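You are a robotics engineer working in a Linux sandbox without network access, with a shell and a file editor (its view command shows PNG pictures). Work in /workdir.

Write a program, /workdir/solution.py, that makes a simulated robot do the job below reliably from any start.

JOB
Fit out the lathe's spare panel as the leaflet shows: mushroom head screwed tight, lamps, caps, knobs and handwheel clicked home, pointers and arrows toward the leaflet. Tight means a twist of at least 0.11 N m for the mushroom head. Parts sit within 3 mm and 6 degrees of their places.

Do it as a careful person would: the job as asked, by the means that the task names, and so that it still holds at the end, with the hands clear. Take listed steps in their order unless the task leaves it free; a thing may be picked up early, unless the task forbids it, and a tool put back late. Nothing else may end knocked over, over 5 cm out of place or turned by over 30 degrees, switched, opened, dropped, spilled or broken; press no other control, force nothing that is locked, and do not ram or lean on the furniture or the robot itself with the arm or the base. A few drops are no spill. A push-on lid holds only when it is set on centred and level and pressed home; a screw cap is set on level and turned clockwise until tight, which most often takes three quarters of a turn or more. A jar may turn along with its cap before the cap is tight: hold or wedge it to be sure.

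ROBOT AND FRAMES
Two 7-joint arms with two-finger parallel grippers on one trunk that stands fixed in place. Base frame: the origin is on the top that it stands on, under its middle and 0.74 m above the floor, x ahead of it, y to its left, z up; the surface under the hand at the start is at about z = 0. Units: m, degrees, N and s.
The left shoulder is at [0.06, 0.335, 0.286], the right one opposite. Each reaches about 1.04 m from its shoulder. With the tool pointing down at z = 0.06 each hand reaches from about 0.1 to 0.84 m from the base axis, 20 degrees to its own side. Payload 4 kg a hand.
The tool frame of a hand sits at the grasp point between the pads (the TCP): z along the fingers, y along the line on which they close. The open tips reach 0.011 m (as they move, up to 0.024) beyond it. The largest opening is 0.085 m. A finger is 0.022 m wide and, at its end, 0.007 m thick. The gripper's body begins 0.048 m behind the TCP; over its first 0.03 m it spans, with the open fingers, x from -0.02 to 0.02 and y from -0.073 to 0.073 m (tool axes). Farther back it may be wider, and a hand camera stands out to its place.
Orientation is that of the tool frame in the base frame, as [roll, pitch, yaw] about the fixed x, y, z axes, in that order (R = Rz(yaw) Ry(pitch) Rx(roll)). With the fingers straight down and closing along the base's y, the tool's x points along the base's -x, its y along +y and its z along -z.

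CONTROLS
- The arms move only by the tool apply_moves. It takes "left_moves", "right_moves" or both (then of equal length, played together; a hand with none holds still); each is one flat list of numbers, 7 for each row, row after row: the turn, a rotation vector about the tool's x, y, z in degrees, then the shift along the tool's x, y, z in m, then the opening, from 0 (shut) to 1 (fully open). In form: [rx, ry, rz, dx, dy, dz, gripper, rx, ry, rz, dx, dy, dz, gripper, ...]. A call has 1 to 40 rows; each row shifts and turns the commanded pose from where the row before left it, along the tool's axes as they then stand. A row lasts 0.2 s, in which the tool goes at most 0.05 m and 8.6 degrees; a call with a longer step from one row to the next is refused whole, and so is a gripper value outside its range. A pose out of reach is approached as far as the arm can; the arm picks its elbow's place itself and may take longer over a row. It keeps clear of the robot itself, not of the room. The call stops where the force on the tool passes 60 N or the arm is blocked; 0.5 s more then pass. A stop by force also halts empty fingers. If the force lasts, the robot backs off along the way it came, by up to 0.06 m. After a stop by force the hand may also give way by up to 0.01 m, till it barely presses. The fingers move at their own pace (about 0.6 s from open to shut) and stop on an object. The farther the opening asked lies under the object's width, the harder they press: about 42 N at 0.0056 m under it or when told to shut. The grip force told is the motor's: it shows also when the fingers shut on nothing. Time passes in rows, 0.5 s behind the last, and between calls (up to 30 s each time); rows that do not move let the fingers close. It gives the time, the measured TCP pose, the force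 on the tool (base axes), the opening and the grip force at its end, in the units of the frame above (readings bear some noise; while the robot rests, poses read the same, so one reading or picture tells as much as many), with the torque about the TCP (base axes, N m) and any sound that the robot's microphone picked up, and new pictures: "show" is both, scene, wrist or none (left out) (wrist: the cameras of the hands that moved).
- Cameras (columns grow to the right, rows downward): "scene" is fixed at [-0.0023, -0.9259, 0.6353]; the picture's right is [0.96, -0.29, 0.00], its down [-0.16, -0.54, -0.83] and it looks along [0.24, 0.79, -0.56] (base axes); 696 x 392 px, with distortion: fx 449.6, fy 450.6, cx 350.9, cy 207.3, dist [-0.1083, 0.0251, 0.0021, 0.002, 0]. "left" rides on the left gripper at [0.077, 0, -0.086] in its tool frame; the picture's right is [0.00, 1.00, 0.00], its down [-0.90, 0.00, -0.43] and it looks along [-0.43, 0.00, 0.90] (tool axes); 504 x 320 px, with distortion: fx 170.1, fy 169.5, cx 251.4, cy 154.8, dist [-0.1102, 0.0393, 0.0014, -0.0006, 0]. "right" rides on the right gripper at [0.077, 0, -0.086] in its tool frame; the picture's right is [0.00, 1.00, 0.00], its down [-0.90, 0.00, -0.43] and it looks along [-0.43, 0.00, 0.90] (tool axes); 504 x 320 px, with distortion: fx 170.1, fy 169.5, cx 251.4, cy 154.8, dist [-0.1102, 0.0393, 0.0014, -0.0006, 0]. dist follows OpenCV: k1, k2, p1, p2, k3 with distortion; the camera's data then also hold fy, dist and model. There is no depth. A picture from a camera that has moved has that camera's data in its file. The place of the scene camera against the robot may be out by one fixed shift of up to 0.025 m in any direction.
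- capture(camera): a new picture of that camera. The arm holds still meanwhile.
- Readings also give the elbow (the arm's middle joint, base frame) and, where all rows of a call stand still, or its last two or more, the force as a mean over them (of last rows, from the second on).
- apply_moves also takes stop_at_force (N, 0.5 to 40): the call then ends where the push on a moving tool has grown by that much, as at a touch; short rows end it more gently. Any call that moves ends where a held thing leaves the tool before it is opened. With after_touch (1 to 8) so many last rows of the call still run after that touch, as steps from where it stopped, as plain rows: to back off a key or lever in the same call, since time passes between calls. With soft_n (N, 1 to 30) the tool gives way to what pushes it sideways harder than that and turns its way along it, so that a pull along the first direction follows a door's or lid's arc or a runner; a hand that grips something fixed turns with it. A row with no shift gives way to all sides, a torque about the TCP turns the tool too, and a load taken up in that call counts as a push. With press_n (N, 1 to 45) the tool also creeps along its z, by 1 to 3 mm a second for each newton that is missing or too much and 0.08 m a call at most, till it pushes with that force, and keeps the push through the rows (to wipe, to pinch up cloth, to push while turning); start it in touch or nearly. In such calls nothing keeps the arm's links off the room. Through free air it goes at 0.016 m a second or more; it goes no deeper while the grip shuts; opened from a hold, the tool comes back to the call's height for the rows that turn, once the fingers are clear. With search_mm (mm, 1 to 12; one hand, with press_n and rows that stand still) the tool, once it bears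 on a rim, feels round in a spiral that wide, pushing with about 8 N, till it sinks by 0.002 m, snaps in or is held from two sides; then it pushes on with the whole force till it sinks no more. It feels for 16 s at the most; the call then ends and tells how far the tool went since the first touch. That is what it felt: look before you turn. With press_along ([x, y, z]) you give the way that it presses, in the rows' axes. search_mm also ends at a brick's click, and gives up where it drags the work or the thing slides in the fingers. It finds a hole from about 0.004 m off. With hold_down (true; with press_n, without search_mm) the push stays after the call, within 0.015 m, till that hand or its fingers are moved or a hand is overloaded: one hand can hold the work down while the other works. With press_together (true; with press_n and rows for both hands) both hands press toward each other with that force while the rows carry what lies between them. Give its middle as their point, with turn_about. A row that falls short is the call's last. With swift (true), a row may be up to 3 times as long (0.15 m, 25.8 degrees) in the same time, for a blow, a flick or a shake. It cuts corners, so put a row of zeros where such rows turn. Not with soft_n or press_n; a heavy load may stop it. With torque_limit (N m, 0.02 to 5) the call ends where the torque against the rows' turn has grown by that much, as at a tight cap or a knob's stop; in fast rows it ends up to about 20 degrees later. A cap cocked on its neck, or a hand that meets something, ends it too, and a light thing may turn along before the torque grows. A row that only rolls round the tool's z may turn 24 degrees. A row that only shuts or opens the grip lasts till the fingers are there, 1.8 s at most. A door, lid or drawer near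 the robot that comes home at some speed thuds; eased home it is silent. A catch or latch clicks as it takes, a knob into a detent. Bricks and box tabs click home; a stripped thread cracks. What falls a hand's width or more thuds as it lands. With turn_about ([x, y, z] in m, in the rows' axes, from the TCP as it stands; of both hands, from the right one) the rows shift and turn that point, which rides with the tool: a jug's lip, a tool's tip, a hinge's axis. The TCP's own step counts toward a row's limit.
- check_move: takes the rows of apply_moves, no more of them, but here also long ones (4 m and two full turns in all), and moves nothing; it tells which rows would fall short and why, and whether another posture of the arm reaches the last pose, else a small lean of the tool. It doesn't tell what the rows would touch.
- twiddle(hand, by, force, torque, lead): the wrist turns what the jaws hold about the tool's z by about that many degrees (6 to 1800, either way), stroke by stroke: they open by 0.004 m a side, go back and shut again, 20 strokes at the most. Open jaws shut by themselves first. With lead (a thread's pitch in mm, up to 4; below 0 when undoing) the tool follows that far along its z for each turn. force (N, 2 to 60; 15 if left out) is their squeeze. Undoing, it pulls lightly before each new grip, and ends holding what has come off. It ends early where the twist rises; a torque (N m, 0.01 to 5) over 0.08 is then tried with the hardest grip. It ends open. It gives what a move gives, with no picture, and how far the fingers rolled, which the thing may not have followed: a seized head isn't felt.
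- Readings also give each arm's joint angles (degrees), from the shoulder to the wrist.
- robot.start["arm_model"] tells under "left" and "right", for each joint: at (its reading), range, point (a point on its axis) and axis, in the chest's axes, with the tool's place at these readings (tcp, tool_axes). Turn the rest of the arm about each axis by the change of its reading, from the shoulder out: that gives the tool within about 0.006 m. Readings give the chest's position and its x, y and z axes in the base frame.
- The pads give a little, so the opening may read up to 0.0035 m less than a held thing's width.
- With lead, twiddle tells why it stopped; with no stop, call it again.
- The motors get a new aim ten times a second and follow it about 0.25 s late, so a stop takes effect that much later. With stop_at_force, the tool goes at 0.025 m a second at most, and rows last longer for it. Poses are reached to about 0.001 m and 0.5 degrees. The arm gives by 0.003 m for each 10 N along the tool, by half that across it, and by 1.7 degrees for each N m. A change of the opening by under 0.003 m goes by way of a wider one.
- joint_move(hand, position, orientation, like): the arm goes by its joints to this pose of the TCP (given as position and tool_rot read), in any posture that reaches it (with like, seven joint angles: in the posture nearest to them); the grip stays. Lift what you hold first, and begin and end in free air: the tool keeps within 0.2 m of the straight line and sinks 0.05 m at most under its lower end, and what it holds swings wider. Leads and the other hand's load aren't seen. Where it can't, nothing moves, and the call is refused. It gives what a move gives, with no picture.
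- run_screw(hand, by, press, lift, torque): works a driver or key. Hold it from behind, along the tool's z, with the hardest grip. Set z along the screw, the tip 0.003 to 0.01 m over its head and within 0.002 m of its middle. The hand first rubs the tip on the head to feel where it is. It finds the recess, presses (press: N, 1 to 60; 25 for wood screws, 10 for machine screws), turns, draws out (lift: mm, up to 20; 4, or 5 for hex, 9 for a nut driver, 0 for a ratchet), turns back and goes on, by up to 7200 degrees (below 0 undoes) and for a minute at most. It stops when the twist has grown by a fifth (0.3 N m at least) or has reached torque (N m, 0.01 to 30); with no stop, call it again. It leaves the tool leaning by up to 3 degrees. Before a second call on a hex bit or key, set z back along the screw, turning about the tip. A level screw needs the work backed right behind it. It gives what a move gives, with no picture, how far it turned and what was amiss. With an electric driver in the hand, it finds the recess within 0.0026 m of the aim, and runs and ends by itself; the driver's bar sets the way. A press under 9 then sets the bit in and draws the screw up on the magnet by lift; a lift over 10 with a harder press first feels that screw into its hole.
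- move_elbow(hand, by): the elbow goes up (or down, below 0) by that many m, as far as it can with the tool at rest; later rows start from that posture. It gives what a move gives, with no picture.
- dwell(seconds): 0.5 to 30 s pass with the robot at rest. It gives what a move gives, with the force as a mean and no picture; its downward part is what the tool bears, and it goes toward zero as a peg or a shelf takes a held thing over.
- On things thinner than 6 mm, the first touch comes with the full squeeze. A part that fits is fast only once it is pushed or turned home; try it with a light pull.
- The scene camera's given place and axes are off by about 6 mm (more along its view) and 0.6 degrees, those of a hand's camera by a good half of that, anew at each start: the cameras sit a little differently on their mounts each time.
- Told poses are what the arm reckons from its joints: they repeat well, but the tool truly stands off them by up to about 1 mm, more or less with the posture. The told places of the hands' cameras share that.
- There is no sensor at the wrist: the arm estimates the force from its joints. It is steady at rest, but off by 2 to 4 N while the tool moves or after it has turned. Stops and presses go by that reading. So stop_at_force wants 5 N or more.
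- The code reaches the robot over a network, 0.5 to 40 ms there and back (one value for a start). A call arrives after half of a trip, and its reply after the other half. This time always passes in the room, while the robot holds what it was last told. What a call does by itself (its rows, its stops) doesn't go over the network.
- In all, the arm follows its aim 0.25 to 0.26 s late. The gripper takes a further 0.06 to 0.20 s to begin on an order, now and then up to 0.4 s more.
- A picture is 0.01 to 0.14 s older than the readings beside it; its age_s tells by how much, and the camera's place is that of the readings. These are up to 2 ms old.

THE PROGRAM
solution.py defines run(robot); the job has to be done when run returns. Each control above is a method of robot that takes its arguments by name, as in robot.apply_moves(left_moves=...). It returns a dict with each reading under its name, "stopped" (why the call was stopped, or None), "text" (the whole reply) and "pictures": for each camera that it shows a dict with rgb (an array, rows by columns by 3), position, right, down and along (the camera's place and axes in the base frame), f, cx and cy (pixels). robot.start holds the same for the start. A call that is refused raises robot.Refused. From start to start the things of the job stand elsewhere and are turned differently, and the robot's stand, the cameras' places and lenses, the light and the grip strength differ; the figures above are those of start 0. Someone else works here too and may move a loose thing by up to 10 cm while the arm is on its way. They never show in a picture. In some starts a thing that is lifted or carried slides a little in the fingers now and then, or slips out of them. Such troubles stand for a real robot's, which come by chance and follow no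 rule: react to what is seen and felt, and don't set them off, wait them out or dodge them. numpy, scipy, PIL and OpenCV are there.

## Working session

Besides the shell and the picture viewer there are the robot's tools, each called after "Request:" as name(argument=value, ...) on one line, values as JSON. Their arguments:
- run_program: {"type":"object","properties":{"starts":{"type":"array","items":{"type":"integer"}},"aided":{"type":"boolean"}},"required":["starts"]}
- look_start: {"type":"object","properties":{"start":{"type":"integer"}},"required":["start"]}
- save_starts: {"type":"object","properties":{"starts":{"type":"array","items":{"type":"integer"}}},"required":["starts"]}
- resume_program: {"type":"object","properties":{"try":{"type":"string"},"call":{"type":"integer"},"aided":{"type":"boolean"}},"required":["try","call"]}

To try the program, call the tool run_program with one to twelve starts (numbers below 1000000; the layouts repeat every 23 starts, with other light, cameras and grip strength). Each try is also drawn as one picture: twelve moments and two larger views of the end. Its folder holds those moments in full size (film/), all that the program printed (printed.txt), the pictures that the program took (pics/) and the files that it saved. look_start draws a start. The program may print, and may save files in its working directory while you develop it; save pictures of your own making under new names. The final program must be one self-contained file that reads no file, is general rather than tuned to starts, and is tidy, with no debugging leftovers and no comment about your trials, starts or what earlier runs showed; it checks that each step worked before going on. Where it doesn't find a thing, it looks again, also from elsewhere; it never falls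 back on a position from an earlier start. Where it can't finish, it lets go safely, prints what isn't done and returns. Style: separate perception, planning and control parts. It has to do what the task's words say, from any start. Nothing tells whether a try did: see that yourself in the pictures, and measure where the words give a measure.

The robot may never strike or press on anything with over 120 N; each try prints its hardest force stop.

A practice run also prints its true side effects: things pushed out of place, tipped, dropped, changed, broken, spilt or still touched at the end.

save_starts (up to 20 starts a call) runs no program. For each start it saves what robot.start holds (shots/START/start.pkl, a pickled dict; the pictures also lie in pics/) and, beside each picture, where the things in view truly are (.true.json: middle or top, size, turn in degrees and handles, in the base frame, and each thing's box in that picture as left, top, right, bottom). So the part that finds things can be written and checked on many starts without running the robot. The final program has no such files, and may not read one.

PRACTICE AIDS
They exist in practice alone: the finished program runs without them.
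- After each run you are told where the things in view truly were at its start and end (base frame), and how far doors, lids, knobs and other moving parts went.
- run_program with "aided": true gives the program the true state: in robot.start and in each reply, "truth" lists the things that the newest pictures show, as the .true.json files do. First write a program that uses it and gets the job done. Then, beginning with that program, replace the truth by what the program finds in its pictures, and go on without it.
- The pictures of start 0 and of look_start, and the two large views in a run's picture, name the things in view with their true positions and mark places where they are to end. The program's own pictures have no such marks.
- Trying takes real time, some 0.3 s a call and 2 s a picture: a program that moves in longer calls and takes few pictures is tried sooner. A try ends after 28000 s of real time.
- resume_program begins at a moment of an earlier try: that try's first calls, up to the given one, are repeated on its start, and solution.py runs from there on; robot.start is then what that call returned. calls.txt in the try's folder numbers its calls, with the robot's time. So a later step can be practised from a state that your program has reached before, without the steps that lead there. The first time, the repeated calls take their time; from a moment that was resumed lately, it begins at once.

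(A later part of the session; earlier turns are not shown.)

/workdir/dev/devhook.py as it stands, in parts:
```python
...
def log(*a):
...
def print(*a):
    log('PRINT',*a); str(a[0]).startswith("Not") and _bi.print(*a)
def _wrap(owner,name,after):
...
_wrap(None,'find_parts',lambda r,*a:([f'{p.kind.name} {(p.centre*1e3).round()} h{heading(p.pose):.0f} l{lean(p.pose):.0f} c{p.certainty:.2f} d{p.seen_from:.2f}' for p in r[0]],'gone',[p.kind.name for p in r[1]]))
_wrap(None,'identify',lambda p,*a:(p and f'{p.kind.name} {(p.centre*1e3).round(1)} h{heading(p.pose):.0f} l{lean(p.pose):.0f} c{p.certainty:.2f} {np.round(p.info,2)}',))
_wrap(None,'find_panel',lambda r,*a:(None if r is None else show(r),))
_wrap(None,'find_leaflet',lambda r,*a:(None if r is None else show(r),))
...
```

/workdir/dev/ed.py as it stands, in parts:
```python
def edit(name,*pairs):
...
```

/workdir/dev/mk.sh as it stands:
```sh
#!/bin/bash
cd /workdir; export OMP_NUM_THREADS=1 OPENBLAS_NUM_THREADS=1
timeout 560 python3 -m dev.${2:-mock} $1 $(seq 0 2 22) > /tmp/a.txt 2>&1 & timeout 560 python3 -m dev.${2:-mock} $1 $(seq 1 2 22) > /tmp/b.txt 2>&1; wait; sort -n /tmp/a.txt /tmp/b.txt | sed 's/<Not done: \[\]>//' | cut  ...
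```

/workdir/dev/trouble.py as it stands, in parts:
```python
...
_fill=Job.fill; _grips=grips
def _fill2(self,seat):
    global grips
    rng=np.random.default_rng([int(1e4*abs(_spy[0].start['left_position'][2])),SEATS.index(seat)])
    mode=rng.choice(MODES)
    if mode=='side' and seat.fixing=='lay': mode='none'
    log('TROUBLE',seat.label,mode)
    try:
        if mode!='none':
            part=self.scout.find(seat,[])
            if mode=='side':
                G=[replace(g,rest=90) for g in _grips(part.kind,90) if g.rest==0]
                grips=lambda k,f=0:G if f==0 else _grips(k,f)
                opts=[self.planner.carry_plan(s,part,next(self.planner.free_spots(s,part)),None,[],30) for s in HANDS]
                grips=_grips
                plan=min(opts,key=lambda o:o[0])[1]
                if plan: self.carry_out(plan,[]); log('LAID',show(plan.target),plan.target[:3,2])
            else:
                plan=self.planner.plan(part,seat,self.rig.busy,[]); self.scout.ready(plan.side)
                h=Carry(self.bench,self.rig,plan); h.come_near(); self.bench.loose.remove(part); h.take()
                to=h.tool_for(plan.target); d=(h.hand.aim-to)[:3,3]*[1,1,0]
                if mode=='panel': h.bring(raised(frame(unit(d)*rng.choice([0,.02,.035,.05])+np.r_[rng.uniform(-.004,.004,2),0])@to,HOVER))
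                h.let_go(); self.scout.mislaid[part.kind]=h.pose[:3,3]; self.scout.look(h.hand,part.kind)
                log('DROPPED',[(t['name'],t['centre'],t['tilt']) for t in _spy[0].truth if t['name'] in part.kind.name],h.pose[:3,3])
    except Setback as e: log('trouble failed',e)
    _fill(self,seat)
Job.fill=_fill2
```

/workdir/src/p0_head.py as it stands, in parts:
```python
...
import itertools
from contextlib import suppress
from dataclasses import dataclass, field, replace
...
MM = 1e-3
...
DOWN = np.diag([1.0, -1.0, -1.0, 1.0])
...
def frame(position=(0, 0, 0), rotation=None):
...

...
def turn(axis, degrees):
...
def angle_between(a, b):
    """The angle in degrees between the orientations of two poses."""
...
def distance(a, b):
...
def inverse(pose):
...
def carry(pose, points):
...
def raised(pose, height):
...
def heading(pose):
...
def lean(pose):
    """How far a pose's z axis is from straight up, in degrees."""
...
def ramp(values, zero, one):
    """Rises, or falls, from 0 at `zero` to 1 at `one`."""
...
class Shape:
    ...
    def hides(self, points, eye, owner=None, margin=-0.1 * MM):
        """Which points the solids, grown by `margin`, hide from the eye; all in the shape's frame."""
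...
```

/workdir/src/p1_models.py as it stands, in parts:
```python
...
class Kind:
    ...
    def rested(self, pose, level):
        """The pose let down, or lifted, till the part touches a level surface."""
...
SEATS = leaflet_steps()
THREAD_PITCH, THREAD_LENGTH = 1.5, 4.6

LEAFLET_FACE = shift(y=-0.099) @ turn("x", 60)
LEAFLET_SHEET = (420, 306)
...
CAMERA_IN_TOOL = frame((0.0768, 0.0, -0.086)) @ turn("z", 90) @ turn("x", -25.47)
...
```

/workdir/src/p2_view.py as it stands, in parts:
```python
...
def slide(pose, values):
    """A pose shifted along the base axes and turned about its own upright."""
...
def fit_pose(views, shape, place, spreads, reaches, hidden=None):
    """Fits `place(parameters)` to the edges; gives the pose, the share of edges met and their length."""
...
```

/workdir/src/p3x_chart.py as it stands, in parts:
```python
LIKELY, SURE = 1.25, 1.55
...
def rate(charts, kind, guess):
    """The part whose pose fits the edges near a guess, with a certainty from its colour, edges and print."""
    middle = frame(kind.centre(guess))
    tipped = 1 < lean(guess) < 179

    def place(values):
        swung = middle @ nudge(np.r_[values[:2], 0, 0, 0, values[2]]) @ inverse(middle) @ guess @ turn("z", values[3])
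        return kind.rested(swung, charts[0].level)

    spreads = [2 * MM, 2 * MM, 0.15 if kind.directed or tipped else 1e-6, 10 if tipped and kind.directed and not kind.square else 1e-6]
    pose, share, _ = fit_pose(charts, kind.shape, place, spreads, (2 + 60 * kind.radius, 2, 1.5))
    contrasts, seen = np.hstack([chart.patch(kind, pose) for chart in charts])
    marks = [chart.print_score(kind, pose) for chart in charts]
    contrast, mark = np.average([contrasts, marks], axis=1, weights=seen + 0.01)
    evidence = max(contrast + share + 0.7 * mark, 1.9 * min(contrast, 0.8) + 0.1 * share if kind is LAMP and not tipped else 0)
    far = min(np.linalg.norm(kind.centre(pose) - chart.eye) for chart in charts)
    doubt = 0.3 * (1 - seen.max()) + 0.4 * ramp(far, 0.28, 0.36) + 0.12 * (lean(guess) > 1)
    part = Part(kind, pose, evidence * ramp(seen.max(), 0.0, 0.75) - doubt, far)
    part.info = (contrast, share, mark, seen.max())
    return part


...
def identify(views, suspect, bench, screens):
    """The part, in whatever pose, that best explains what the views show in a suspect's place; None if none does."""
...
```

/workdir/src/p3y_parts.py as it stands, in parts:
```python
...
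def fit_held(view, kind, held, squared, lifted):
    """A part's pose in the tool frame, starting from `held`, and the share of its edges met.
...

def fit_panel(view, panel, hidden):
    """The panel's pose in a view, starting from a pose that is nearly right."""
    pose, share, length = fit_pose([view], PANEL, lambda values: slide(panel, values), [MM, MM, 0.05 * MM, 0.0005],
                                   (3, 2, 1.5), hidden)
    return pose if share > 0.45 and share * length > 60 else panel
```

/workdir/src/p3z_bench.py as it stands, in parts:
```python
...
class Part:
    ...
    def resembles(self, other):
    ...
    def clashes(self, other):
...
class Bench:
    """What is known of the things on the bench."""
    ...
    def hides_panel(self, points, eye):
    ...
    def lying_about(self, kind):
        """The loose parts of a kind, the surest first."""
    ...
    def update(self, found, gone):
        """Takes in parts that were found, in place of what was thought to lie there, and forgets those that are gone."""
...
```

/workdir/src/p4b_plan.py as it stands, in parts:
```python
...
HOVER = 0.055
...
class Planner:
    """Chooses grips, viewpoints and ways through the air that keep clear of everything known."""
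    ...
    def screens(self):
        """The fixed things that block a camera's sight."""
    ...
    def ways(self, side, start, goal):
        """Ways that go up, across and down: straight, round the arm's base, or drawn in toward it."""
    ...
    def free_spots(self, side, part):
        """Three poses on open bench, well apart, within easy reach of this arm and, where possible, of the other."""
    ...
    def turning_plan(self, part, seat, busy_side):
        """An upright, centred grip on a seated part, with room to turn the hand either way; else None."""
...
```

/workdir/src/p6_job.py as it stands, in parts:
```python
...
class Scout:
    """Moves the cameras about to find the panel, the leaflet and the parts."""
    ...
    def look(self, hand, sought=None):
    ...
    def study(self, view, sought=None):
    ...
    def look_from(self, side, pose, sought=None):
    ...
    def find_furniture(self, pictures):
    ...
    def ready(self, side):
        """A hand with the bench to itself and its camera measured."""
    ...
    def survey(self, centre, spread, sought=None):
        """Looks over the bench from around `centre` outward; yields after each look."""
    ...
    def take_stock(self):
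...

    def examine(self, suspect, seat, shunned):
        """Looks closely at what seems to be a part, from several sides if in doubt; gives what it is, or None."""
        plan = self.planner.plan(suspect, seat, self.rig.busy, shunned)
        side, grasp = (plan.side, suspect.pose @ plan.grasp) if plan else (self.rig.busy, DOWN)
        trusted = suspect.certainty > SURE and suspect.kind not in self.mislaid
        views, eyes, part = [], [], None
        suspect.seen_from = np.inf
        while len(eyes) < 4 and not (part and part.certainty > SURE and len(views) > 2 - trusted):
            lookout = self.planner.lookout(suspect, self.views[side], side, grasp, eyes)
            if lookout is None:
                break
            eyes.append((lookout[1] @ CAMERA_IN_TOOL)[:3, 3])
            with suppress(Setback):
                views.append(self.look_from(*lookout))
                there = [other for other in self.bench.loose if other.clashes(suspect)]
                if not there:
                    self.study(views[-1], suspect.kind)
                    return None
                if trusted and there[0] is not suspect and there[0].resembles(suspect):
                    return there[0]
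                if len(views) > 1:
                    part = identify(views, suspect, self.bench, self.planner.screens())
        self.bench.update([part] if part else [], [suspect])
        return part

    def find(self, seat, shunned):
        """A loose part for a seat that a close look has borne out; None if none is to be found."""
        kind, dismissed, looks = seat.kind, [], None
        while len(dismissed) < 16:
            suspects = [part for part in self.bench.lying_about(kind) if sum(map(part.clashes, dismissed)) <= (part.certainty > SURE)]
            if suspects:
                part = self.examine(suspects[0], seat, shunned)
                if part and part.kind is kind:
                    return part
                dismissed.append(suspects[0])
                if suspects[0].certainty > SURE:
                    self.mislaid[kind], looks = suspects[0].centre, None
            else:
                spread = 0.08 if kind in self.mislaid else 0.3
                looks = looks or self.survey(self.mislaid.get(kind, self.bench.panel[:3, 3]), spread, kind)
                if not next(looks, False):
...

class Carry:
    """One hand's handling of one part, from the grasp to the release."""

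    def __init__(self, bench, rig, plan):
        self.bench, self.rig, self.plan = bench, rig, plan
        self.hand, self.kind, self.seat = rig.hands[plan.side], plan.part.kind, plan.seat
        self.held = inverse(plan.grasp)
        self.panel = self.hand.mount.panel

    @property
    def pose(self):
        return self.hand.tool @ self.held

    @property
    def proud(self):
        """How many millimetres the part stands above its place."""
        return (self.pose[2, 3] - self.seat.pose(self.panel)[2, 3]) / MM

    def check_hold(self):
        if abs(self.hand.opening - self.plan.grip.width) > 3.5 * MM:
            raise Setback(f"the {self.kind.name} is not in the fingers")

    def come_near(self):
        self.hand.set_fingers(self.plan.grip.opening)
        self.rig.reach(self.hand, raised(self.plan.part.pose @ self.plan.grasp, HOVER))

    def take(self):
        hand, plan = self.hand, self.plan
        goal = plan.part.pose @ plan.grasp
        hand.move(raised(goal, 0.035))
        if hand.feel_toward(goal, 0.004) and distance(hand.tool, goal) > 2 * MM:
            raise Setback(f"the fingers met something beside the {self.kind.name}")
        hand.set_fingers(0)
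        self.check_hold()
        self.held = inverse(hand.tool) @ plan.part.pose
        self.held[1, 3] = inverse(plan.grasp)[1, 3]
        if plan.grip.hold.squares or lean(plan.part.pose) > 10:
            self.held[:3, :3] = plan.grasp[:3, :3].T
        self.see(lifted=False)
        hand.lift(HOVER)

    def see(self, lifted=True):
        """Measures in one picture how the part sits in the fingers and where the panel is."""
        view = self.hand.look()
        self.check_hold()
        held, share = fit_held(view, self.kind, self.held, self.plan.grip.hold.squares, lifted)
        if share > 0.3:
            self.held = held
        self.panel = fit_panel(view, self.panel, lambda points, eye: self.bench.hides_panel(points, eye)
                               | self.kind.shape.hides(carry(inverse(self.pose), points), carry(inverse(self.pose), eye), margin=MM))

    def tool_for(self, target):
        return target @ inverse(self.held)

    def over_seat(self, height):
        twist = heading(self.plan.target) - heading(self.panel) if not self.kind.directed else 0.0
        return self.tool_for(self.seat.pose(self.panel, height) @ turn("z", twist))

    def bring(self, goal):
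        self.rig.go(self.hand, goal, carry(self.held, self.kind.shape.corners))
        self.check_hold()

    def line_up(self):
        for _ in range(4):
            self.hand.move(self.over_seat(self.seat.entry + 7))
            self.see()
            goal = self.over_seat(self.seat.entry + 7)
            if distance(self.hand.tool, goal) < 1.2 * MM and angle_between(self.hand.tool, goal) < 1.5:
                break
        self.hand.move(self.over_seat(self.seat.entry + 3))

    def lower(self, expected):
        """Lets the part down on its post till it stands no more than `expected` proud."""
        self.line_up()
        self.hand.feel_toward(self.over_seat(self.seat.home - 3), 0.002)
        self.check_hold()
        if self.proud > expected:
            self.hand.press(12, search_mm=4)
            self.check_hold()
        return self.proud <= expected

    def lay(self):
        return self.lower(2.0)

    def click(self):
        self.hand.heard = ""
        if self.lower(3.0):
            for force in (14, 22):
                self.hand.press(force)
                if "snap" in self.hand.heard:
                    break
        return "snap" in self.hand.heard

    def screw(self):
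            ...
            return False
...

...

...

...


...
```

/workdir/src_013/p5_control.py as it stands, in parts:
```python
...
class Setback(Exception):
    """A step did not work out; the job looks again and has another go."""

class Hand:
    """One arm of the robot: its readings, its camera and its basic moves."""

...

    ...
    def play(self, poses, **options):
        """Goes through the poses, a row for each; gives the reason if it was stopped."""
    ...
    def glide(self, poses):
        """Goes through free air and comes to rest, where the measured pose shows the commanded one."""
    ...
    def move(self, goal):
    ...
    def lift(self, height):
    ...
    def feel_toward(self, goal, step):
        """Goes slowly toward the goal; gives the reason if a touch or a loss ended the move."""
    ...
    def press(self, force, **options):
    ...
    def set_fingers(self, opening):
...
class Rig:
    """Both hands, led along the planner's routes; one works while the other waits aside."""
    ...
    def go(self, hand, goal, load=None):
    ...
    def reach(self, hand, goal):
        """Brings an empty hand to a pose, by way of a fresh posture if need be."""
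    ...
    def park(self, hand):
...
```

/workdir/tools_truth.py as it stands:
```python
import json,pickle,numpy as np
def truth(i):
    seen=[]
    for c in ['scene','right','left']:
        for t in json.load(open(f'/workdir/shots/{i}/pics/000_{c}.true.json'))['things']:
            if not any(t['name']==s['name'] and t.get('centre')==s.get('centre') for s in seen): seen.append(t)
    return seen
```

```bash
cd /workdir && python3 - <<'EOF'
from dev.ed import edit
edit('p0',('from contextlib import suppress','from contextlib import contextmanager, suppress'))
edit('p3y',('def fit_panel(view, panel, hidden):','''def seat_is_empty(view, seat, panel):
    """Whether a view plainly shows that a seat's part is not in its place."""
    _, share, length = fit_pose([view], seat.kind.shape, lambda values: slide(seat.pose(panel), values),
                                [0.7 * MM, 0.7 * MM, 0.5 * MM, 0.03 if seat.kind.directed else 1e-6], (3, 2, 1.5))
    return length > 40 and share < 0.28


def fit_panel(view, panel, hidden):'''))
edit('p5',('''class Hand:
''','''@contextmanager
def reported():
    """Tells of a setback and goes on."""
    try:
        yield
    except Setback as setback:
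        print("Setback:", setback)


class Hand:
'''))
edit('p6',
('    def examine(self','class Carry:','''    def examine(self, suspect, seat, shunned):
        """Looks closely at what seems to be a part, from several sides if in doubt; gives what it is, or None."""
        plan = self.planner.plan(suspect, seat, self.rig.busy, shunned)
        side, grasp = (plan.side, suspect.pose @ plan.grasp) if plan else (self.rig.busy, DOWN)
        trusted = suspect.certainty > SURE and suspect.kind not in self.mislaid
        views, eyes, part = [], [], None
        suspect.seen_from = np.inf
        while len(eyes) < 4 and not (part and part.certainty > SURE and len(views) > 2 - trusted):
            lookout = self.planner.lookout(part or suspect, self.views[side], side, grasp, eyes)
            if lookout is None:
                break
            eyes.append((lookout[1] @ CAMERA_IN_TOOL)[:3, 3])
            with suppress(Setback):
                views.append(self.look_from(*lookout))
                there = [other for other in self.bench.loose if other.clashes(suspect)]
                if len(views) == 1 and not there:
                    self.study(views[0], suspect.kind)
                    return None
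                if trusted and there and there[0] is not suspect and there[0].resembles(suspect):
                    return there[0]
                if len(views) > 1:
                    part = identify(views, suspect, self.bench, self.planner.screens())
        self.bench.update([part] if part else [], [suspect])
        if part is None or part.kind is not suspect.kind:
            self.dismissed.append(suspect)
        return part

    def find(self, seat, shunned):
        """A loose part for a seat that a close look has borne out; None if none is to be found."""
        kind, looks, self.dismissed = seat.kind, None, []
        for _ in range(70):
            suspects = [part for part in self.bench.lying_about(kind)
                        if sum(map(part.clashes, self.dismissed)) <= (part.certainty > SURE)]
            if suspects:
                part = self.examine(suspects[0], seat, shunned)
                if part and part.kind is kind:
                    return part
                if suspects[0].certainty > SURE:
                    self.mislaid[kind], looks = suspects[0].centre, None
            else:
                spread = 0.08 if kind in self.mislaid else 0.3
                looks = looks or self.survey(self.mislaid.get(kind, self.bench.panel[:3, 3]), spread, kind)
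                if not next(looks, False):
                    break
        return None


'''),
('class Carry:',None,'''class Carry:
    """One hand's handling of one part, from the grasp to the release."""

    def __init__(self, bench, rig, plan):
        self.bench, self.rig, self.plan = bench, rig, plan
        self.hand, self.kind, self.seat = rig.hands[plan.side], plan.part.kind, plan.seat
        self.held = inverse(plan.grasp)
        self.panel = self.hand.mount.panel
        self.aloft = False

    @property
    def pose(self):
        return self.hand.tool @ self.held

    @property
    def proud(self):
        """How many millimetres the part stands above its place."""
        return (self.pose[2, 3] - self.seat.pose(self.panel)[2, 3]) / MM

    @property
    def gripped(self):
        return abs(self.hand.opening - self.plan.grip.width) < 3.5 * MM

    def check_grip(self):
        if not self.gripped:
            raise Setback(f"the fingers do not have the {self.kind.name}")

    def come_near(self):
        self.hand.set_fingers(self.plan.grip.opening)
        self.rig.reach(self.hand, raised(self.plan.part.pose @ self.plan.grasp, HOVER))

    def take(self):
        hand, plan = self.hand, self.plan
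        goal = plan.part.pose @ plan.grasp
        hand.move(raised(goal, 0.035))
        if hand.feel_toward(goal, 0.004) and distance(hand.tool, goal) > 2 * MM:
            raise Setback(f"the fingers met something beside the {self.kind.name}")
        hand.set_fingers(0)
        self.check_grip()
        self.held = inverse(hand.tool) @ plan.part.pose
        self.held[1, 3] = inverse(plan.grasp)[1, 3]
        if plan.grip.hold.squares or lean(plan.part.pose) > 10:
            self.held[:3, :3] = plan.grasp[:3, :3].T
        if not self.see() and self.seat and self.kind.directed:
            raise Setback(f"the {self.kind.name} no longer lies as it was seen")
        self.aloft = True
        hand.lift(HOVER)

    def see(self):
        """Measures in one picture where the panel is and how the part sits in the fingers; gives whether the part showed."""
        def hidden(points, eye):
            back = inverse(self.pose)
            return self.bench.hides_panel(points, eye) | self.kind.shape.hides(carry(back, points), carry(back, eye), margin=MM)

        view = self.hand.look()
        held, share = fit_held(view, self.kind, self.held, self.plan.grip.hold.squares, self.aloft)
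        if share > 0.3:
            self.held = held
        self.panel = fit_panel(view, self.panel, hidden)
        return self.held is held

    def tool_for(self, target):
        return target @ inverse(self.held)

    def over_seat(self, height):
        twist = heading(self.plan.target) - heading(self.panel) if not self.kind.directed else 0.0
        return self.tool_for(self.seat.pose(self.panel, height) @ turn("z", twist))

    def bring(self, goal):
        self.rig.go(self.hand, goal, carry(self.held, self.kind.shape.corners))

    def line_up(self):
        for _ in range(4):
            self.hand.move(self.over_seat(self.seat.entry + 7))
            self.check_grip()
            self.see()
            goal = self.over_seat(self.seat.entry + 7)
            if distance(self.hand.tool, goal) < 1.2 * MM and angle_between(self.hand.tool, goal) < 1.5:
                break
        self.hand.move(self.over_seat(self.seat.entry + 3))

    def lower(self, expected):
        """Lets the part down on its post; gives whether it then stands no more than `expected` proud."""
        self.line_up()
        self.hand.feel_toward(self.over_seat(self.seat.home - 3), 0.002)
        if self.gripped and self.proud > expected:
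            self.hand.press(12, search_mm=4)
        return self.gripped and self.proud <= expected

    def lay(self):
        return self.lower(2.0)

    def click(self):
        self.hand.heard = ""
        if self.lower(3.0):
            for force in (14, 22):
                self.hand.press(force)
                if "snap" in self.hand.heard:
                    break
        return "snap" in self.hand.heard and self.proud < 6

    def screw(self):
        if not self.lower(THREAD_LENGTH + 2.0):
            return False
        self.hand.press(6)
        return True

    def install(self):
        self.bring(raised(self.over_seat(self.seat.home), HOVER))
        for _ in range(3):
            if getattr(self, self.seat.fixing)():
                self.aloft = False
                return
            self.check_grip()
            self.hand.lift(self.over_seat(self.seat.entry + 7)[2, 3] - self.hand.aim[2, 3])
        raise Setback(f"the {self.seat.label} does not go home")

    def set_down(self, target):
        self.bring(raised(self.tool_for(target), HOVER))
        self.see()
        self.hand.move(raised(self.tool_for(target), 0.012))
        self.hand.feel_toward(raised(self.tool_for(target), -0.001), 0.0015)
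        self.hand.play([self.hand.tool] * 2)
        self.aloft = False

    def put_back(self):
        """Sets the part down on the bench as it lay; where no spot can be reached, on whatever is below."""
        part = self.plan.part
        spots = [self.kind.rested(frame(spot[:3, 3], part.pose[:3, :3]), 0.0)
                 for spot in self.rig.planner.free_spots(self.plan.side, part)]
        for spot in spots if part.level else [part.pose] + spots:
            if self.aloft and self.hand.holding:
                with reported():
                    self.set_down(spot)
        if self.aloft and self.hand.holding:
            self.hand.feel_toward(self.tool_for(self.kind.rested(self.pose, 0.0)), 0.004)

    def let_go(self):
        self.hand.set_fingers(max(self.plan.grip.opening, self.hand.opening))
        self.hand.lift(HOVER)


class Job:
    """Fits the parts in the leaflet's order and keeps count of what is done."""

    ATTEMPTS = 8

    def __init__(self, robot):
        readings = dict(robot.start)
        self.pictures = robot.start["pictures"]
        self.bench = Bench()
        self.planner = Planner(self.bench, readings)
        self.rig = Rig(robot, readings, self.planner)
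        self.scout = Scout(self.bench, self.planner, self.rig)
        self.done = []
        self.perched = {}          # for a seat: a part that may sit loose on its post
        self.screwed = 0.0         # the degrees by which the mushroom head has been turned on its thread

    def carry_out(self, plan):
        """Takes a part and seats it or sets it down; whatever happens, the hand ends empty."""
        hand, seat, kind = self.scout.ready(plan.side), plan.seat, plan.part.kind
        handling = Carry(self.bench, self.rig, plan)
        handling.come_near()
        self.bench.update([], [plan.part])
        with reported():
            handling.take()
            if seat:
                handling.install()
                self.bench.fitted[seat] = Part(kind, seat.pose(self.bench.panel))
            else:
                handling.set_down(plan.target)
        if handling.aloft:
            handling.put_back()
        left_at = handling.pose
        with reported():
            handling.let_go()
        view = hand.look()
        if seat in self.bench.fitted and seat.fixing != "screw" and seat_is_empty(view, seat, handling.panel):
            del self.bench.fitted[seat]
        if seat in self.bench.fitted:
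            self.scout.study(view)
            return
        self.scout.mislaid[kind] = left_at[:3, 3]
        self.scout.study(view, kind)
        beside = any(part.level for part in self.bench.lying_about(kind))
        if seat and handling.aloft and not beside and np.linalg.norm((left_at - plan.target)[:2, 3]) < 0.012:
            self.perched[seat] = Part(kind, raised(plan.target, 0 if seat.fixing == "lay" else 2 * MM))

    def place(self, seat, shunned):
        """Has one go at bringing a part to its seat, or nearer to it; gives False if there is no such part."""
        part = self.perched.pop(seat, None) or self.scout.find(seat, shunned)
        if part is None:
            return False
        plan = self.planner.plan(part, seat, self.rig.busy, shunned)
        if plan is None:
            self.scout.mislaid[seat.kind] = part.centre
            raise Setback(f"no hand can get at the {part.kind.name}")
        shunned.append((plan.side, part.pose @ plan.grasp))
        self.carry_out(plan)
        return True

    def tighten(self, seat):
        """Screws a part that stands on its thread down till the twist rises."""
        plan = self.planner.turning_plan(self.bench.fitted[seat], seat, self.rig.busy)
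        if plan is None:
            raise Setback(f"no hand has room to turn the {seat.label}")
        hand = self.scout.ready(plan.side)
        hand.fingers = plan.grip.opening
        self.rig.reach(hand, raised(plan.target @ plan.grasp, HOVER))
        panel = fit_panel(hand.look(), hand.mount.panel, self.bench.hides_panel)
        thread, tight = 360 * THREAD_LENGTH / THREAD_PITCH, False
        for _ in range(16):
            height = seat.home + THREAD_LENGTH * ramp(self.screwed, thread, 0)
            hand.glide(next(self.planner.ways(plan.side, hand.aim, seat.pose(panel, height) @ plan.grasp)))
            rolled, tight = hand.screw(120, 2 * TIGHT)
            self.screwed += rolled
            if tight and rolled < 20:
                break
        hand.lift(HOVER)
        self.scout.look(hand)
        if not tight:
            self.perched[seat], self.screwed = self.bench.fitted.pop(seat), 0.0
            raise Setback(f"the {seat.label} does not take its thread")
        if self.screwed < thread / 2:
            raise Setback(f"the {seat.label} sticks before it is home")

    def fill(self, seat):
        """Gives whether the seat ends with its part made fast."""
        shunned = []
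        for _ in range(self.ATTEMPTS):
            with reported():
                if seat not in self.bench.fitted and not self.place(seat, shunned):
                    print(f"No {seat.kind.name} is to be found.")
                    return False
                if seat in self.bench.fitted:
                    if seat.fixing == "screw":
                        self.tighten(seat)
                    return True
        return False

    def do(self):
        with reported():
            self.scout.find_furniture(self.pictures)
            self.scout.take_stock()
            for seat in SEATS * 2:
                if seat not in self.done and seat.covers in [None, *self.done] and self.fill(seat):
                    self.done.append(seat)
        for hand in self.rig.hands.values():
            with reported():
                self.rig.park(hand)
        undone = [seat.label for seat in SEATS if seat not in self.done]
        print("Not done: " + ", ".join(undone) if undone else "The panel is fitted out.")


def run(robot):
    Job(robot).do()
'''))
edit('p1',('THREAD_PITCH, THREAD_LENGTH = 1.5, 4.6\n','THREAD_PITCH, THREAD_LENGTH = 1.5, 4.6\nTIGHT = 0.11                 # N m\n'))
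edit('devhook',('str(a[0]).startswith("Not")','str(a[0]).startswith(("Not","The"))'),
("_wrap(None,'find_panel'","""_sie=seat_is_empty
def seat_is_empty(view,seat,panel):
    r=fit_pose([view], seat.kind.shape, lambda values: slide(seat.pose(panel), values),[0.7 * MM, 0.7 * MM, 0.5 * MM, 0.03 if seat.kind.directed else 1e-6], (3, 2, 1.5))
    log('   SEATED',seat.label,round(r[1],2),round(r[2])); return _sie(view,seat,panel)
_wrap(None,'find_panel'"""),
(" {np.round(p.info,2)}",""))
edit('p3x',('''    part = Part(kind, pose, evidence * ramp(seen.max(), 0.0, 0.75) - doubt, far)
    part.info = (contrast, share, mark, seen.max())
    return part
''','''    return Part(kind, pose, evidence * ramp(seen.max(), 0.0, 0.75) - doubt, far)
'''))
edit('trouble',('self.carry_out(plan,[])','self.carry_out(plan)'),('    _fill(self,seat)','    return _fill(self,seat)'))
EOF
grep -n "Not done\|info" dev/mock*.py dev/mk.sh | head; sed -i 's/<Not done: \\\[\\\]>/<The panel is fitted out.>/' dev/mk.sh; dev/mk.sh 0 | cut -c1-200
```

```text
dev/mk.sh:3:timeout 560 python3 -m dev.${2:-mock} $1 $(seq 0 2 22) > /tmp/a.txt 2>&1 & timeout 560 python3 -m dev.${2:-mock} $1 $(seq 1 2 22) > /tmp/b.txt 2>&1; wait; sort -n /tmp/a.txt /tmp/b.txt | sed 's/<Not done: \[\]>//' | cut -c1-330























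              ~~~~~~~~~^^^^^^^^^^^^^^^^^^^^^^^^^^^^^^^^^^^^^^^^^^^^^^^^
              ~~~~~~~~~^^^^^^^^^^^^^^^^^^^^^^^^^^^^^^^^^^^^^^^^^^^^^^^^
              ~~~~~~~~~^^^^^^^^^^^^^^^^^^^^^^^^^^^^^^^^^^^^^^^^^^^^^^^^
              ~~~~~~~~~^^^^^^^^^^^^^^^^^^^^^^^^^^^^^^^^^^^^^^^^^^^^^^^^
              ~~~~~~~~~^^^^^^^^^^^^^^^^^^^^^^^^^^^^^^^^^^^^^^^^^^^^^^^^
              ~~~~~~~~~^^^^^^^^^^^^^^^^^^^^^^^^^^^^^^^^^^^^^^^^^^^^^^^^
              ~~~~~~~~~^^^^^^^^^^^^^^^^^^^^^^^^^^^^^^^^^^^^^^^^^^^^^^^^
              ~~~~~~~~~^^^^^^^^^^^^^^^^^^^^^^^^^^^^^^^^^^^^^^^^^^^^^^^^
              ~~~~~~~~~^^^^^^^^^^^^^^^^^^^^^^^^^^^^^^^^^^^^^^^^^^^^^^^^
              ~~~~~~~~~^^^^^^^^^^^^^^^^^^^^^^^^^^^^^^^^^^^^^^^^^^^^^^^^
              ~~~~~~~~~^^^^^^^^^^^^^^^^^^^^^^^^^^^^^^^^^^^^^^^^^^^^^^^^
              ~~~~~~~~~^^^^^^^^^^^^^^^^^^^^^^^^^^^^^^^^^^^^^^^^^^^^^^^^
              ~~~~~~~~~^^^^^^^^^^^^^^^^^^^^^^^^^^^^^^^^^^^^^^^^^^^^^^^^
              ~~~~~~~~~^^^^^^^^^^^^^^^^^^^^^^^^^^^^^^^^^^^^^^^^^^^^^^^^
              ~~~~~~~~~^^^^^^^^^^^^^^^^^^^^^^^^^^^^^^^^^^^^^^^^^^^^^^^^
              ~~~~~~~~~^^^^^^^^^^^^^^^^^^^^^^^^^^^^^^^^^^^^^^^^^^^^^^^^
              ~~~~~~~~~^^^^^^^^^^^^^^^^^^^^^^^^^^^^^^^^^^^^^^^^^^^^^^^^
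              ~~~~~~~~~^^^^^^^^^^^^^^^^^^^^^^^^^^^^^^^^^^^^^^^^^^^^^^^^
              ~~~~~~~~~^^^^^^^^^^^^^^^^^^^^^^^^^^^^^^^^^^^^^^^^^^^^^^^^
              ~~~~~~~~~^^^^^^^^^^^^^^^^^^^^^^^^^^^^^^^^^^^^^^^^^^^^^^^^
              ~~~~~~~~~^^^^^^^^^^^^^^^^^^^^^^^^^^^^^^^^^^^^^^^^^^^^^^^^
              ~~~~~~~~~^^^^^^^^^^^^^^^^^^^^^^^^^^^^^^^^^^^^^^^^^^^^^^^^
              ~~~~~~~~~^^^^^^^^^^^^^^^^^^^^^^^^^^^^^^^^^^^^^^^^^^^^^^^^
      ^^^^^^^
      ^^^^^^^
      ^^^^^^^
      ^^^^^^^
      ^^^^^^^
      ^^^^^^^
      ^^^^^^^
      ^^^^^^^
      ^^^^^^^
      ^^^^^^^
      ^^^^^^^
      ^^^^^^^
      ^^^^^^^
      ^^^^^^^
      ^^^^^^^
      ^^^^^^^
      ^^^^^^^
      ^^^^^^^
      ^^^^^^^
      ^^^^^^^
      ^^^^^^^
      ^^^^^^^
      ^^^^^^^
    reply = getattr(self.robot, control)(**arguments)
    reply = getattr(self.robot, control)(**arguments)
    reply = getattr(self.robot, control)(**arguments)
    reply = getattr(self.robot, control)(**arguments)
    reply = getattr(self.robot, control)(**arguments)
    reply = getattr(self.robot, control)(**arguments)
    reply = getattr(self.robot, control)(**arguments)
    reply = getattr(self.robot, control)(**arguments)
    reply = getattr(self.robot, control)(**arguments)
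    reply = getattr(self.robot, control)(**arguments)
    reply = getattr(self.robot, control)(**arguments)
    reply = getattr(self.robot, control)(**arguments)
    reply = getattr(self.robot, control)(**arguments)
    reply = getattr(self.robot, control)(**arguments)
    reply = getattr(self.robot, control)(**arguments)
    reply = getattr(self.robot, control)(**arguments)
    reply = getattr(self.robot, control)(**arguments)
    reply = getattr(self.robot, control)(**arguments)
    reply = getattr(self.robot, control)(**arguments)
    reply = getattr(self.robot, control)(**arguments)
    reply = getattr(self.robot, control)(**arguments)
    reply = getattr(self.robot, control)(**arguments)
    reply = getattr(self.robot, control)(**arguments)
    w=s.width
    w=s.width
    w=s.width
    w=s.width
    w=s.width
    w=s.width
    w=s.width
    w=s.width
    w=s.width
    w=s.width
    w=s.width
    w=s.width
    w=s.width
    w=s.width
    w=s.width
    w=s.width
    w=s.width
    w=s.width
    w=s.width
    w=s.width
    w=s.width
    w=s.width
    w=s.width
  File "/workdir/dev/mock.py", line 40, in apply_moves
  File "/workdir/dev/mock.py", line 40, in apply_moves
  File "/workdir/dev/mock.py", line 40, in apply_moves
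  File "/workdir/dev/mock.py", line 40, in apply_moves
  File "/workdir/dev/mock.py", line 40, in apply_moves
  File "/workdir/dev/mock.py", line 40, in apply_moves
  File "/workdir/dev/mock.py", line 40, in apply_moves
  File "/workdir/dev/mock.py", line 40, in apply_moves
  File "/workdir/dev/mock.py", line 40, in apply_moves
  File "/workdir/dev/mock.py", line 40, in apply_moves
  File "/workdir/dev/mock.py", line 40, in apply_moves
  File "/workdir/dev/mock.py", line 40, in apply_moves
  File "/workdir/dev/mock.py", line 40, in apply_moves
  File "/workdir/dev/mock.py", line 40, in apply_moves
  File "/workdir/dev/mock.py", line 40, in apply_moves
  File "/workdir/dev/mock.py", line 40, in apply_moves
  File "/workdir/dev/mock.py", line 40, in apply_moves
  File "/workdir/dev/mock.py", line 40, in apply_moves
  File "/workdir/dev/mock.py", line 40, in apply_moves
  File "/workdir/dev/mock.py", line 40, in apply_moves
  File "/workdir/dev/mock.py", line 40, in apply_moves
  File "/workdir/dev/mock.py", line 40, in apply_moves
  File "/workdir/dev/mock.py", line 40, in apply_moves
  File "/workdir/src/p5_control.py", line 47, in call
  File "/workdir/src/p5_control.py", line 47, in call
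  File "/workdir/src/p5_control.py", line 47, in call
  File "/workdir/src/p5_control.py", line 47, in call
  File "/workdir/src/p5_control.py", line 47, in call
  File "/workdir/src/p5_control.py", line 47, in call
  File "/workdir/src/p5_control.py", line 47, in call
  File "/workdir/src/p5_control.py", line 47, in call
  File "/workdir/src/p5_control.py", line 47, in call
  File "/workdir/src/p5_control.py", line 47, in call
  File "/workdir/src/p5_control.py", line 47, in call
  File "/workdir/src/p5_control.py", line 47, in call
  File "/workdir/src/p5_control.py", line 47, in call
  File "/workdir/src/p5_control.py", line 47, in call
  File "/workdir/src/p5_control.py", line 47, in call
  File "/workdir/src/p5_control.py", line 47, in call
  File "/workdir/src/p5_control.py", line 47, in call
  File "/workdir/src/p5_control.py", line 47, in call
  File "/workdir/src/p5_control.py", line 47, in call
  File "/workdir/src/p5_control.py", line 47, in call
  File "/workdir/src/p5_control.py", line 47, in call
  File "/workdir/src/p5_control.py", line 47, in call
  File "/workdir/src/p5_control.py", line 47, in call
0 0 3s n24 CRASH    stopped = self.call("apply_moves", **self.rows(stretch), **options)["stopped"]
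AttributeError: 'Fake' object has no attribute 'width'
AttributeError: 'Fake' object has no attribute 'width'
AttributeError: 'Fake' object has no attribute 'width'
AttributeError: 'Fake' object has no attribute 'width'
AttributeError: 'Fake' object has no attribute 'width'
AttributeError: 'Fake' object has no attribute 'width'
AttributeError: 'Fake' object has no attribute 'width'
AttributeError: 'Fake' object has no attribute 'width'
AttributeError: 'Fake' object has no attribute 'width'
AttributeError: 'Fake' object has no attribute 'width'
AttributeError: 'Fake' object has no attribute 'width'
AttributeError: 'Fake' object has no attribute 'width'
AttributeError: 'Fake' object has no attribute 'width'
AttributeError: 'Fake' object has no attribute 'width'
AttributeError: 'Fake' object has no attribute 'width'
AttributeError: 'Fake' object has no attribute 'width'
AttributeError: 'Fake' object has no attribute 'width'
AttributeError: 'Fake' object has no attribute 'width'
AttributeError: 'Fake' object has no attribute 'width'
AttributeError: 'Fake' object has no attribute 'width'
AttributeError: 'Fake' object has no attribute 'width'
AttributeError: 'Fake' object has no attribute 'width'
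AttributeError: 'Fake' object has no attribute 'width'
1 0 4s n26 CRASH    stopped = self.call("apply_moves", **self.rows(stretch), **options)["stopped"]
2 0 3s n29 CRASH    stopped = self.call("apply_moves", **self.rows(stretch), **options)["stopped"]
3 0 2s n21 CRASH    stopped = self.call("apply_moves", **self.rows(stretch), **options)["stopped"]
4 0 4s n25 CRASH    stopped = self.call("apply_moves", **self.rows(stretch), **options)["stopped"]
5 0 3s n38 CRASH    stopped = self.call("apply_moves", **self.rows(stretch), **options)["stopped"]
6 0 3s n23 CRASH    stopped = self.call("apply_moves", **self.rows(stretch), **options)["stopped"]
7 0 3s n26 CRASH    stopped = self.call("apply_moves", **self.rows(stretch), **options)["stopped"]
8 0 5s n34 CRASH    stopped = self.call("apply_moves", **self.rows(stretch), **options)["stopped"]
9 0 3s n34 CRASH    stopped = self.call("apply_moves", **self.rows(stretch), **options)["stopped"]
10 0 2s n23 CRASH    stopped = self.call("apply_moves", **self.rows(stretch), **options)["stopped"]
11 0 3s n39 CRASH    stopped = self.call("apply_moves", **self.rows(stretch), **options)["stopped"]
12 0 4s n38 CRASH    stopped = self.call("apply_moves", **self.rows(stretch), **options)["stopped"]
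13 0 3s n43 CRASH    stopped = self.call("apply_moves", **self.rows(stretch), **options)["stopped"]
14 0 4s n34 CRASH    stopped = self.call("apply_moves", **self.rows(stretch), **options)["stopped"]
15 0 3s n34 CRASH    stopped = self.call("apply_moves", **self.rows(stretch), **options)["stopped"]
16 0 4s n37 CRASH    stopped = self.call("apply_moves", **self.rows(stretch), **options)["stopped"]
17 0 3s n28 CRASH    stopped = self.call("apply_moves", **self.rows(stretch), **options)["stopped"]
18 0 3s n31 CRASH    stopped = self.call("apply_moves", **self.rows(stretch), **options)["stopped"]
19 0 3s n32 CRASH    stopped = self.call("apply_moves", **self.rows(stretch), **options)["stopped"]
20 0 3s n22 CRASH    stopped = self.call("apply_moves", **self.rows(stretch), **options)["stopped"]
21 0 3s n34 CRASH    stopped = self.call("apply_moves", **self.rows(stretch), **options)["stopped"]
22 0 5s n36 CRASH    stopped = self.call("apply_moves", **self.rows(stretch), **options)["stopped"]
```

```bash
cd /workdir && cat > dev/mk.sh <<'EOF'
#!/bin/bash
cd /workdir; export OMP_NUM_THREADS=1 OPENBLAS_NUM_THREADS=1
timeout 560 python3 -m dev.${2:-mock} $1 $(seq 0 2 22) > /tmp/a.txt 2>&1 & timeout 560 python3 -m dev.${2:-mock} $1 $(seq 1 2 22) > /tmp/b.txt 2>&1; wait; cat /tmp/a.txt /tmp/b.txt | sort | uniq | sort -n | sed 's/<The panel is fitted out.>//; s/Setback: //g' | cut -c1-200 | head -32
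EOF
sed -n 50,110p dev/mock.py | cut -c1-220; cat dev/mockpatch.py | cut -c1-200 | head -30
```

```text
    exec(open('/workdir/dev/mockpatch.py').read(),vars(L)); L.patch(f,out)
    t=time.time()
    try: L.run(f)
    except Exception as e:
        import traceback; out.append('CRASH '+traceback.format_exc()[-400:])
    print(i,seed,f'{time.time()-t:.0f}s n{f.n}',' '.join(out),flush=True)
if __name__=='__main__':
    for i in sys.argv[2:]: trial(int(i),int(sys.argv[1]))
def patch(f,out):
    G=globals()
    G['find_panel']=lambda *a:f.b.panel; G['find_leaflet']=lambda *a:f.b.leaflet; G['calibrate']=lambda *a:Mount(panel=f.b.panel); G['fit_panel']=lambda *a:f.b.panel
    G['fit_held']=lambda v,k,h,*a:(h,1); G['print']=lambda *a:out.append('<'+' '.join(map(str,a))+'>')
    def fp(view,bench,screens,*a):
        vis=lambda p:view.sees(p.centre[None])[0] and not screened(p.centre[None],view.eye,screens)[0] and np.linalg.norm(p.centre-view.eye)<.34
        return [Part(p.kind,p.pose,2,np.linalg.norm(p.centre-view.eye)) for p in f.b.loose if vis(p)],[p for p in bench.loose if vis(p)]
    G['find_parts']=fp; G['identify']=lambda v,s,*a:next((Part(p.kind,p.pose,2,.2) for p in f.b.loose if p.clashes(s)),None)
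    if not hasattr(Planner,'_plan'): Planner._plan=Planner.plan
    def plan(s,*a):
        p=s._plan(*a)
        if p and sys._getframe(1).f_code.co_name=='fill': g=p.grip; f.width=g.width; out.append(p.side[0].upper()+(f't{g.tilt}' if g.tilt else '')+(f'a{g.tips[0]:.0f}' if g.tips[0] else '')+(f'r{g.res
        return p
    Planner.plan=plan
    if not hasattr(Planner,'_routes'): Planner._routes=Planner.routes
    def routes(s,side,start,goal,opening,load=None):
        n=0
        for w in s._routes(side,start,goal,opening,load): n+=1; yield w
        if not n and os.environ.get('WHY'):
            import builtins
            arm,large=s.arms[side],s.surroundings(side); solids=large+s.bench.things()
            builtins.print('NOWAY',side,arm.stance(start),arm.stance(goal),np.degrees(s.joints(side)).round(),[round(hand_room(e,opening,solids,load),4) for e in(start,goal)])
            needed=min(.012,*(hand_room(e,opening,solids,load)-MM for e in(start,goal))); res=[]
            needed=min(needed,.003); o,b=(s.way_out(side,e,large,lambda p:hand_room(p,opening,solids,load)>=needed) for e in(start,goal)); builtins.print('  out',arm.stance(o[-1]),arm.stance(b[-1]),le
            for way in (o+w+b[::-1] for w in s.ways(side,o[-1],b[-1])):
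                q=s.joints(side)
                for k,p in enumerate(way):
                    q0,q=q,arm.solve(p,q)
                    if q is None: res.append(f'{k}/{len(way)}ik{np.degrees(q0).round()}'); break
                    if hand_room(p,opening,solids,load)<needed: res.append(f'{k}/{len(way)}h{np.argmin([hand_room(p,opening,[x],load) for x in solids])}'); break
```

```bash
cd /workdir && sed -i "s/co_name=='fill'/co_name=='place'/; s/G\['fit_held'\]=/G['seat_is_empty']=lambda *a:False; G['fit_held']=/" dev/mockpatch.py; grep -n -A3 "def twiddle" dev/mock.py | cut -c1-250
```

```text
45:    def twiddle(s,**k): s.tw=getattr(s,'tw',0)+k['by']; return dict(s.r,stopped='torque asked for' if s.tw>1080 else None,**{'fingers rolled':k['by']*(s.tw<=1080)})
46-    def capture(s,camera): return dict(pictures=s.start['pictures'])
47-def trial(i,seed,setup=None):
48-    f=Fake(i,seed); out=[]
```

```bash
cd /workdir && dev/mk.sh 0; cat src/p*.py dev/devhook.py > solution.py
```

```text
0 0 31s n231 R Rt-10 R La-7 L L R L L R Rh Rt-20 
1 0 29s n243 Rt-10 R L Rt-20a-4 Rt-10 L L R L L R Lt20 
2 0 188s n242 R Rt-20a-4 R R R L L L Rt-30 R Lt-20h <no clear way for the left hand> Rt-42a-4h <no clear way for the right hand> Rt-42a-4h Rt-30 
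3 0 16s n243 R R L R R R R R L R Rt-10 L 
4 0 46s n237 Rt-10 Lt10 R R R R R R L R Rt-42a-4h Rt-10 
5 0 27s n238 L R Rt10 R R R Rt-10a4 L R Lt-10h L L 
6 0 22s n225 R L L L L L L R Lt-10 R L Lt10 
7 0 24s n248 R Rt-10 L L L R R L Rt-10 L Rt-20h Rt-30 
8 0 25s n221 L L L L L R Rt10 L Lt10 Lt-10h L R 
9 0 24s n233 L R Rt-10 L Lt-10 Ra4 R Lt-10a4 L Lt10 L L 
10 0 38s n222 R R L R R R R L L Lt-20h L Lt10 
11 0 23s n230 L L L Rt-10 Ra-4 R R L L L R Lt10 
12 0 26s n246 L Lt-10 Rt-20 L R R R L R R L L 
13 0 64s n261 R L Lt-10 L L L R Rt-10 Ra7STAGE L Rt-20 Rt-42a-4h Rt-10 
14 0 42s n267 R Lt10 <no clear way for the left hand> Lt10 L R R R L Rt-10 Lt10 R Rt-30 Rt-42a-4 
15 0 16s n232 L L R Rt10 R R R L L L Lt10 R 
16 0 28s n259 Rt20a4 R Rt30 L L Lt10 L L L L L L 
17 0 23s n240 R Lt-10 Rt-10 Rt10 R R R L La4 R Lt10 R 
18 0 22s n228 R Rt-10 R Rt10 R R Rt10 Rt-20 La4 L L Lt-10 
19 0 38s n242 R Rt-10 R R L L L Lt-20 Lt-20STAGE L Lt-30 R Rt-10 
20 0 16s n213 R Rt-10 R R Ra4 Rt-10 R Rt-30 R Rt-10 Lt20 Rt-10 
21 0 20s n240 R Rt-30a-7 R R R R R L Lt-10 R R Rt-10 
22 0 35s n259 Rt10 <no clear way for the right hand> Rt-10 L Lt-10 L L L R L R L L Lt20 
```

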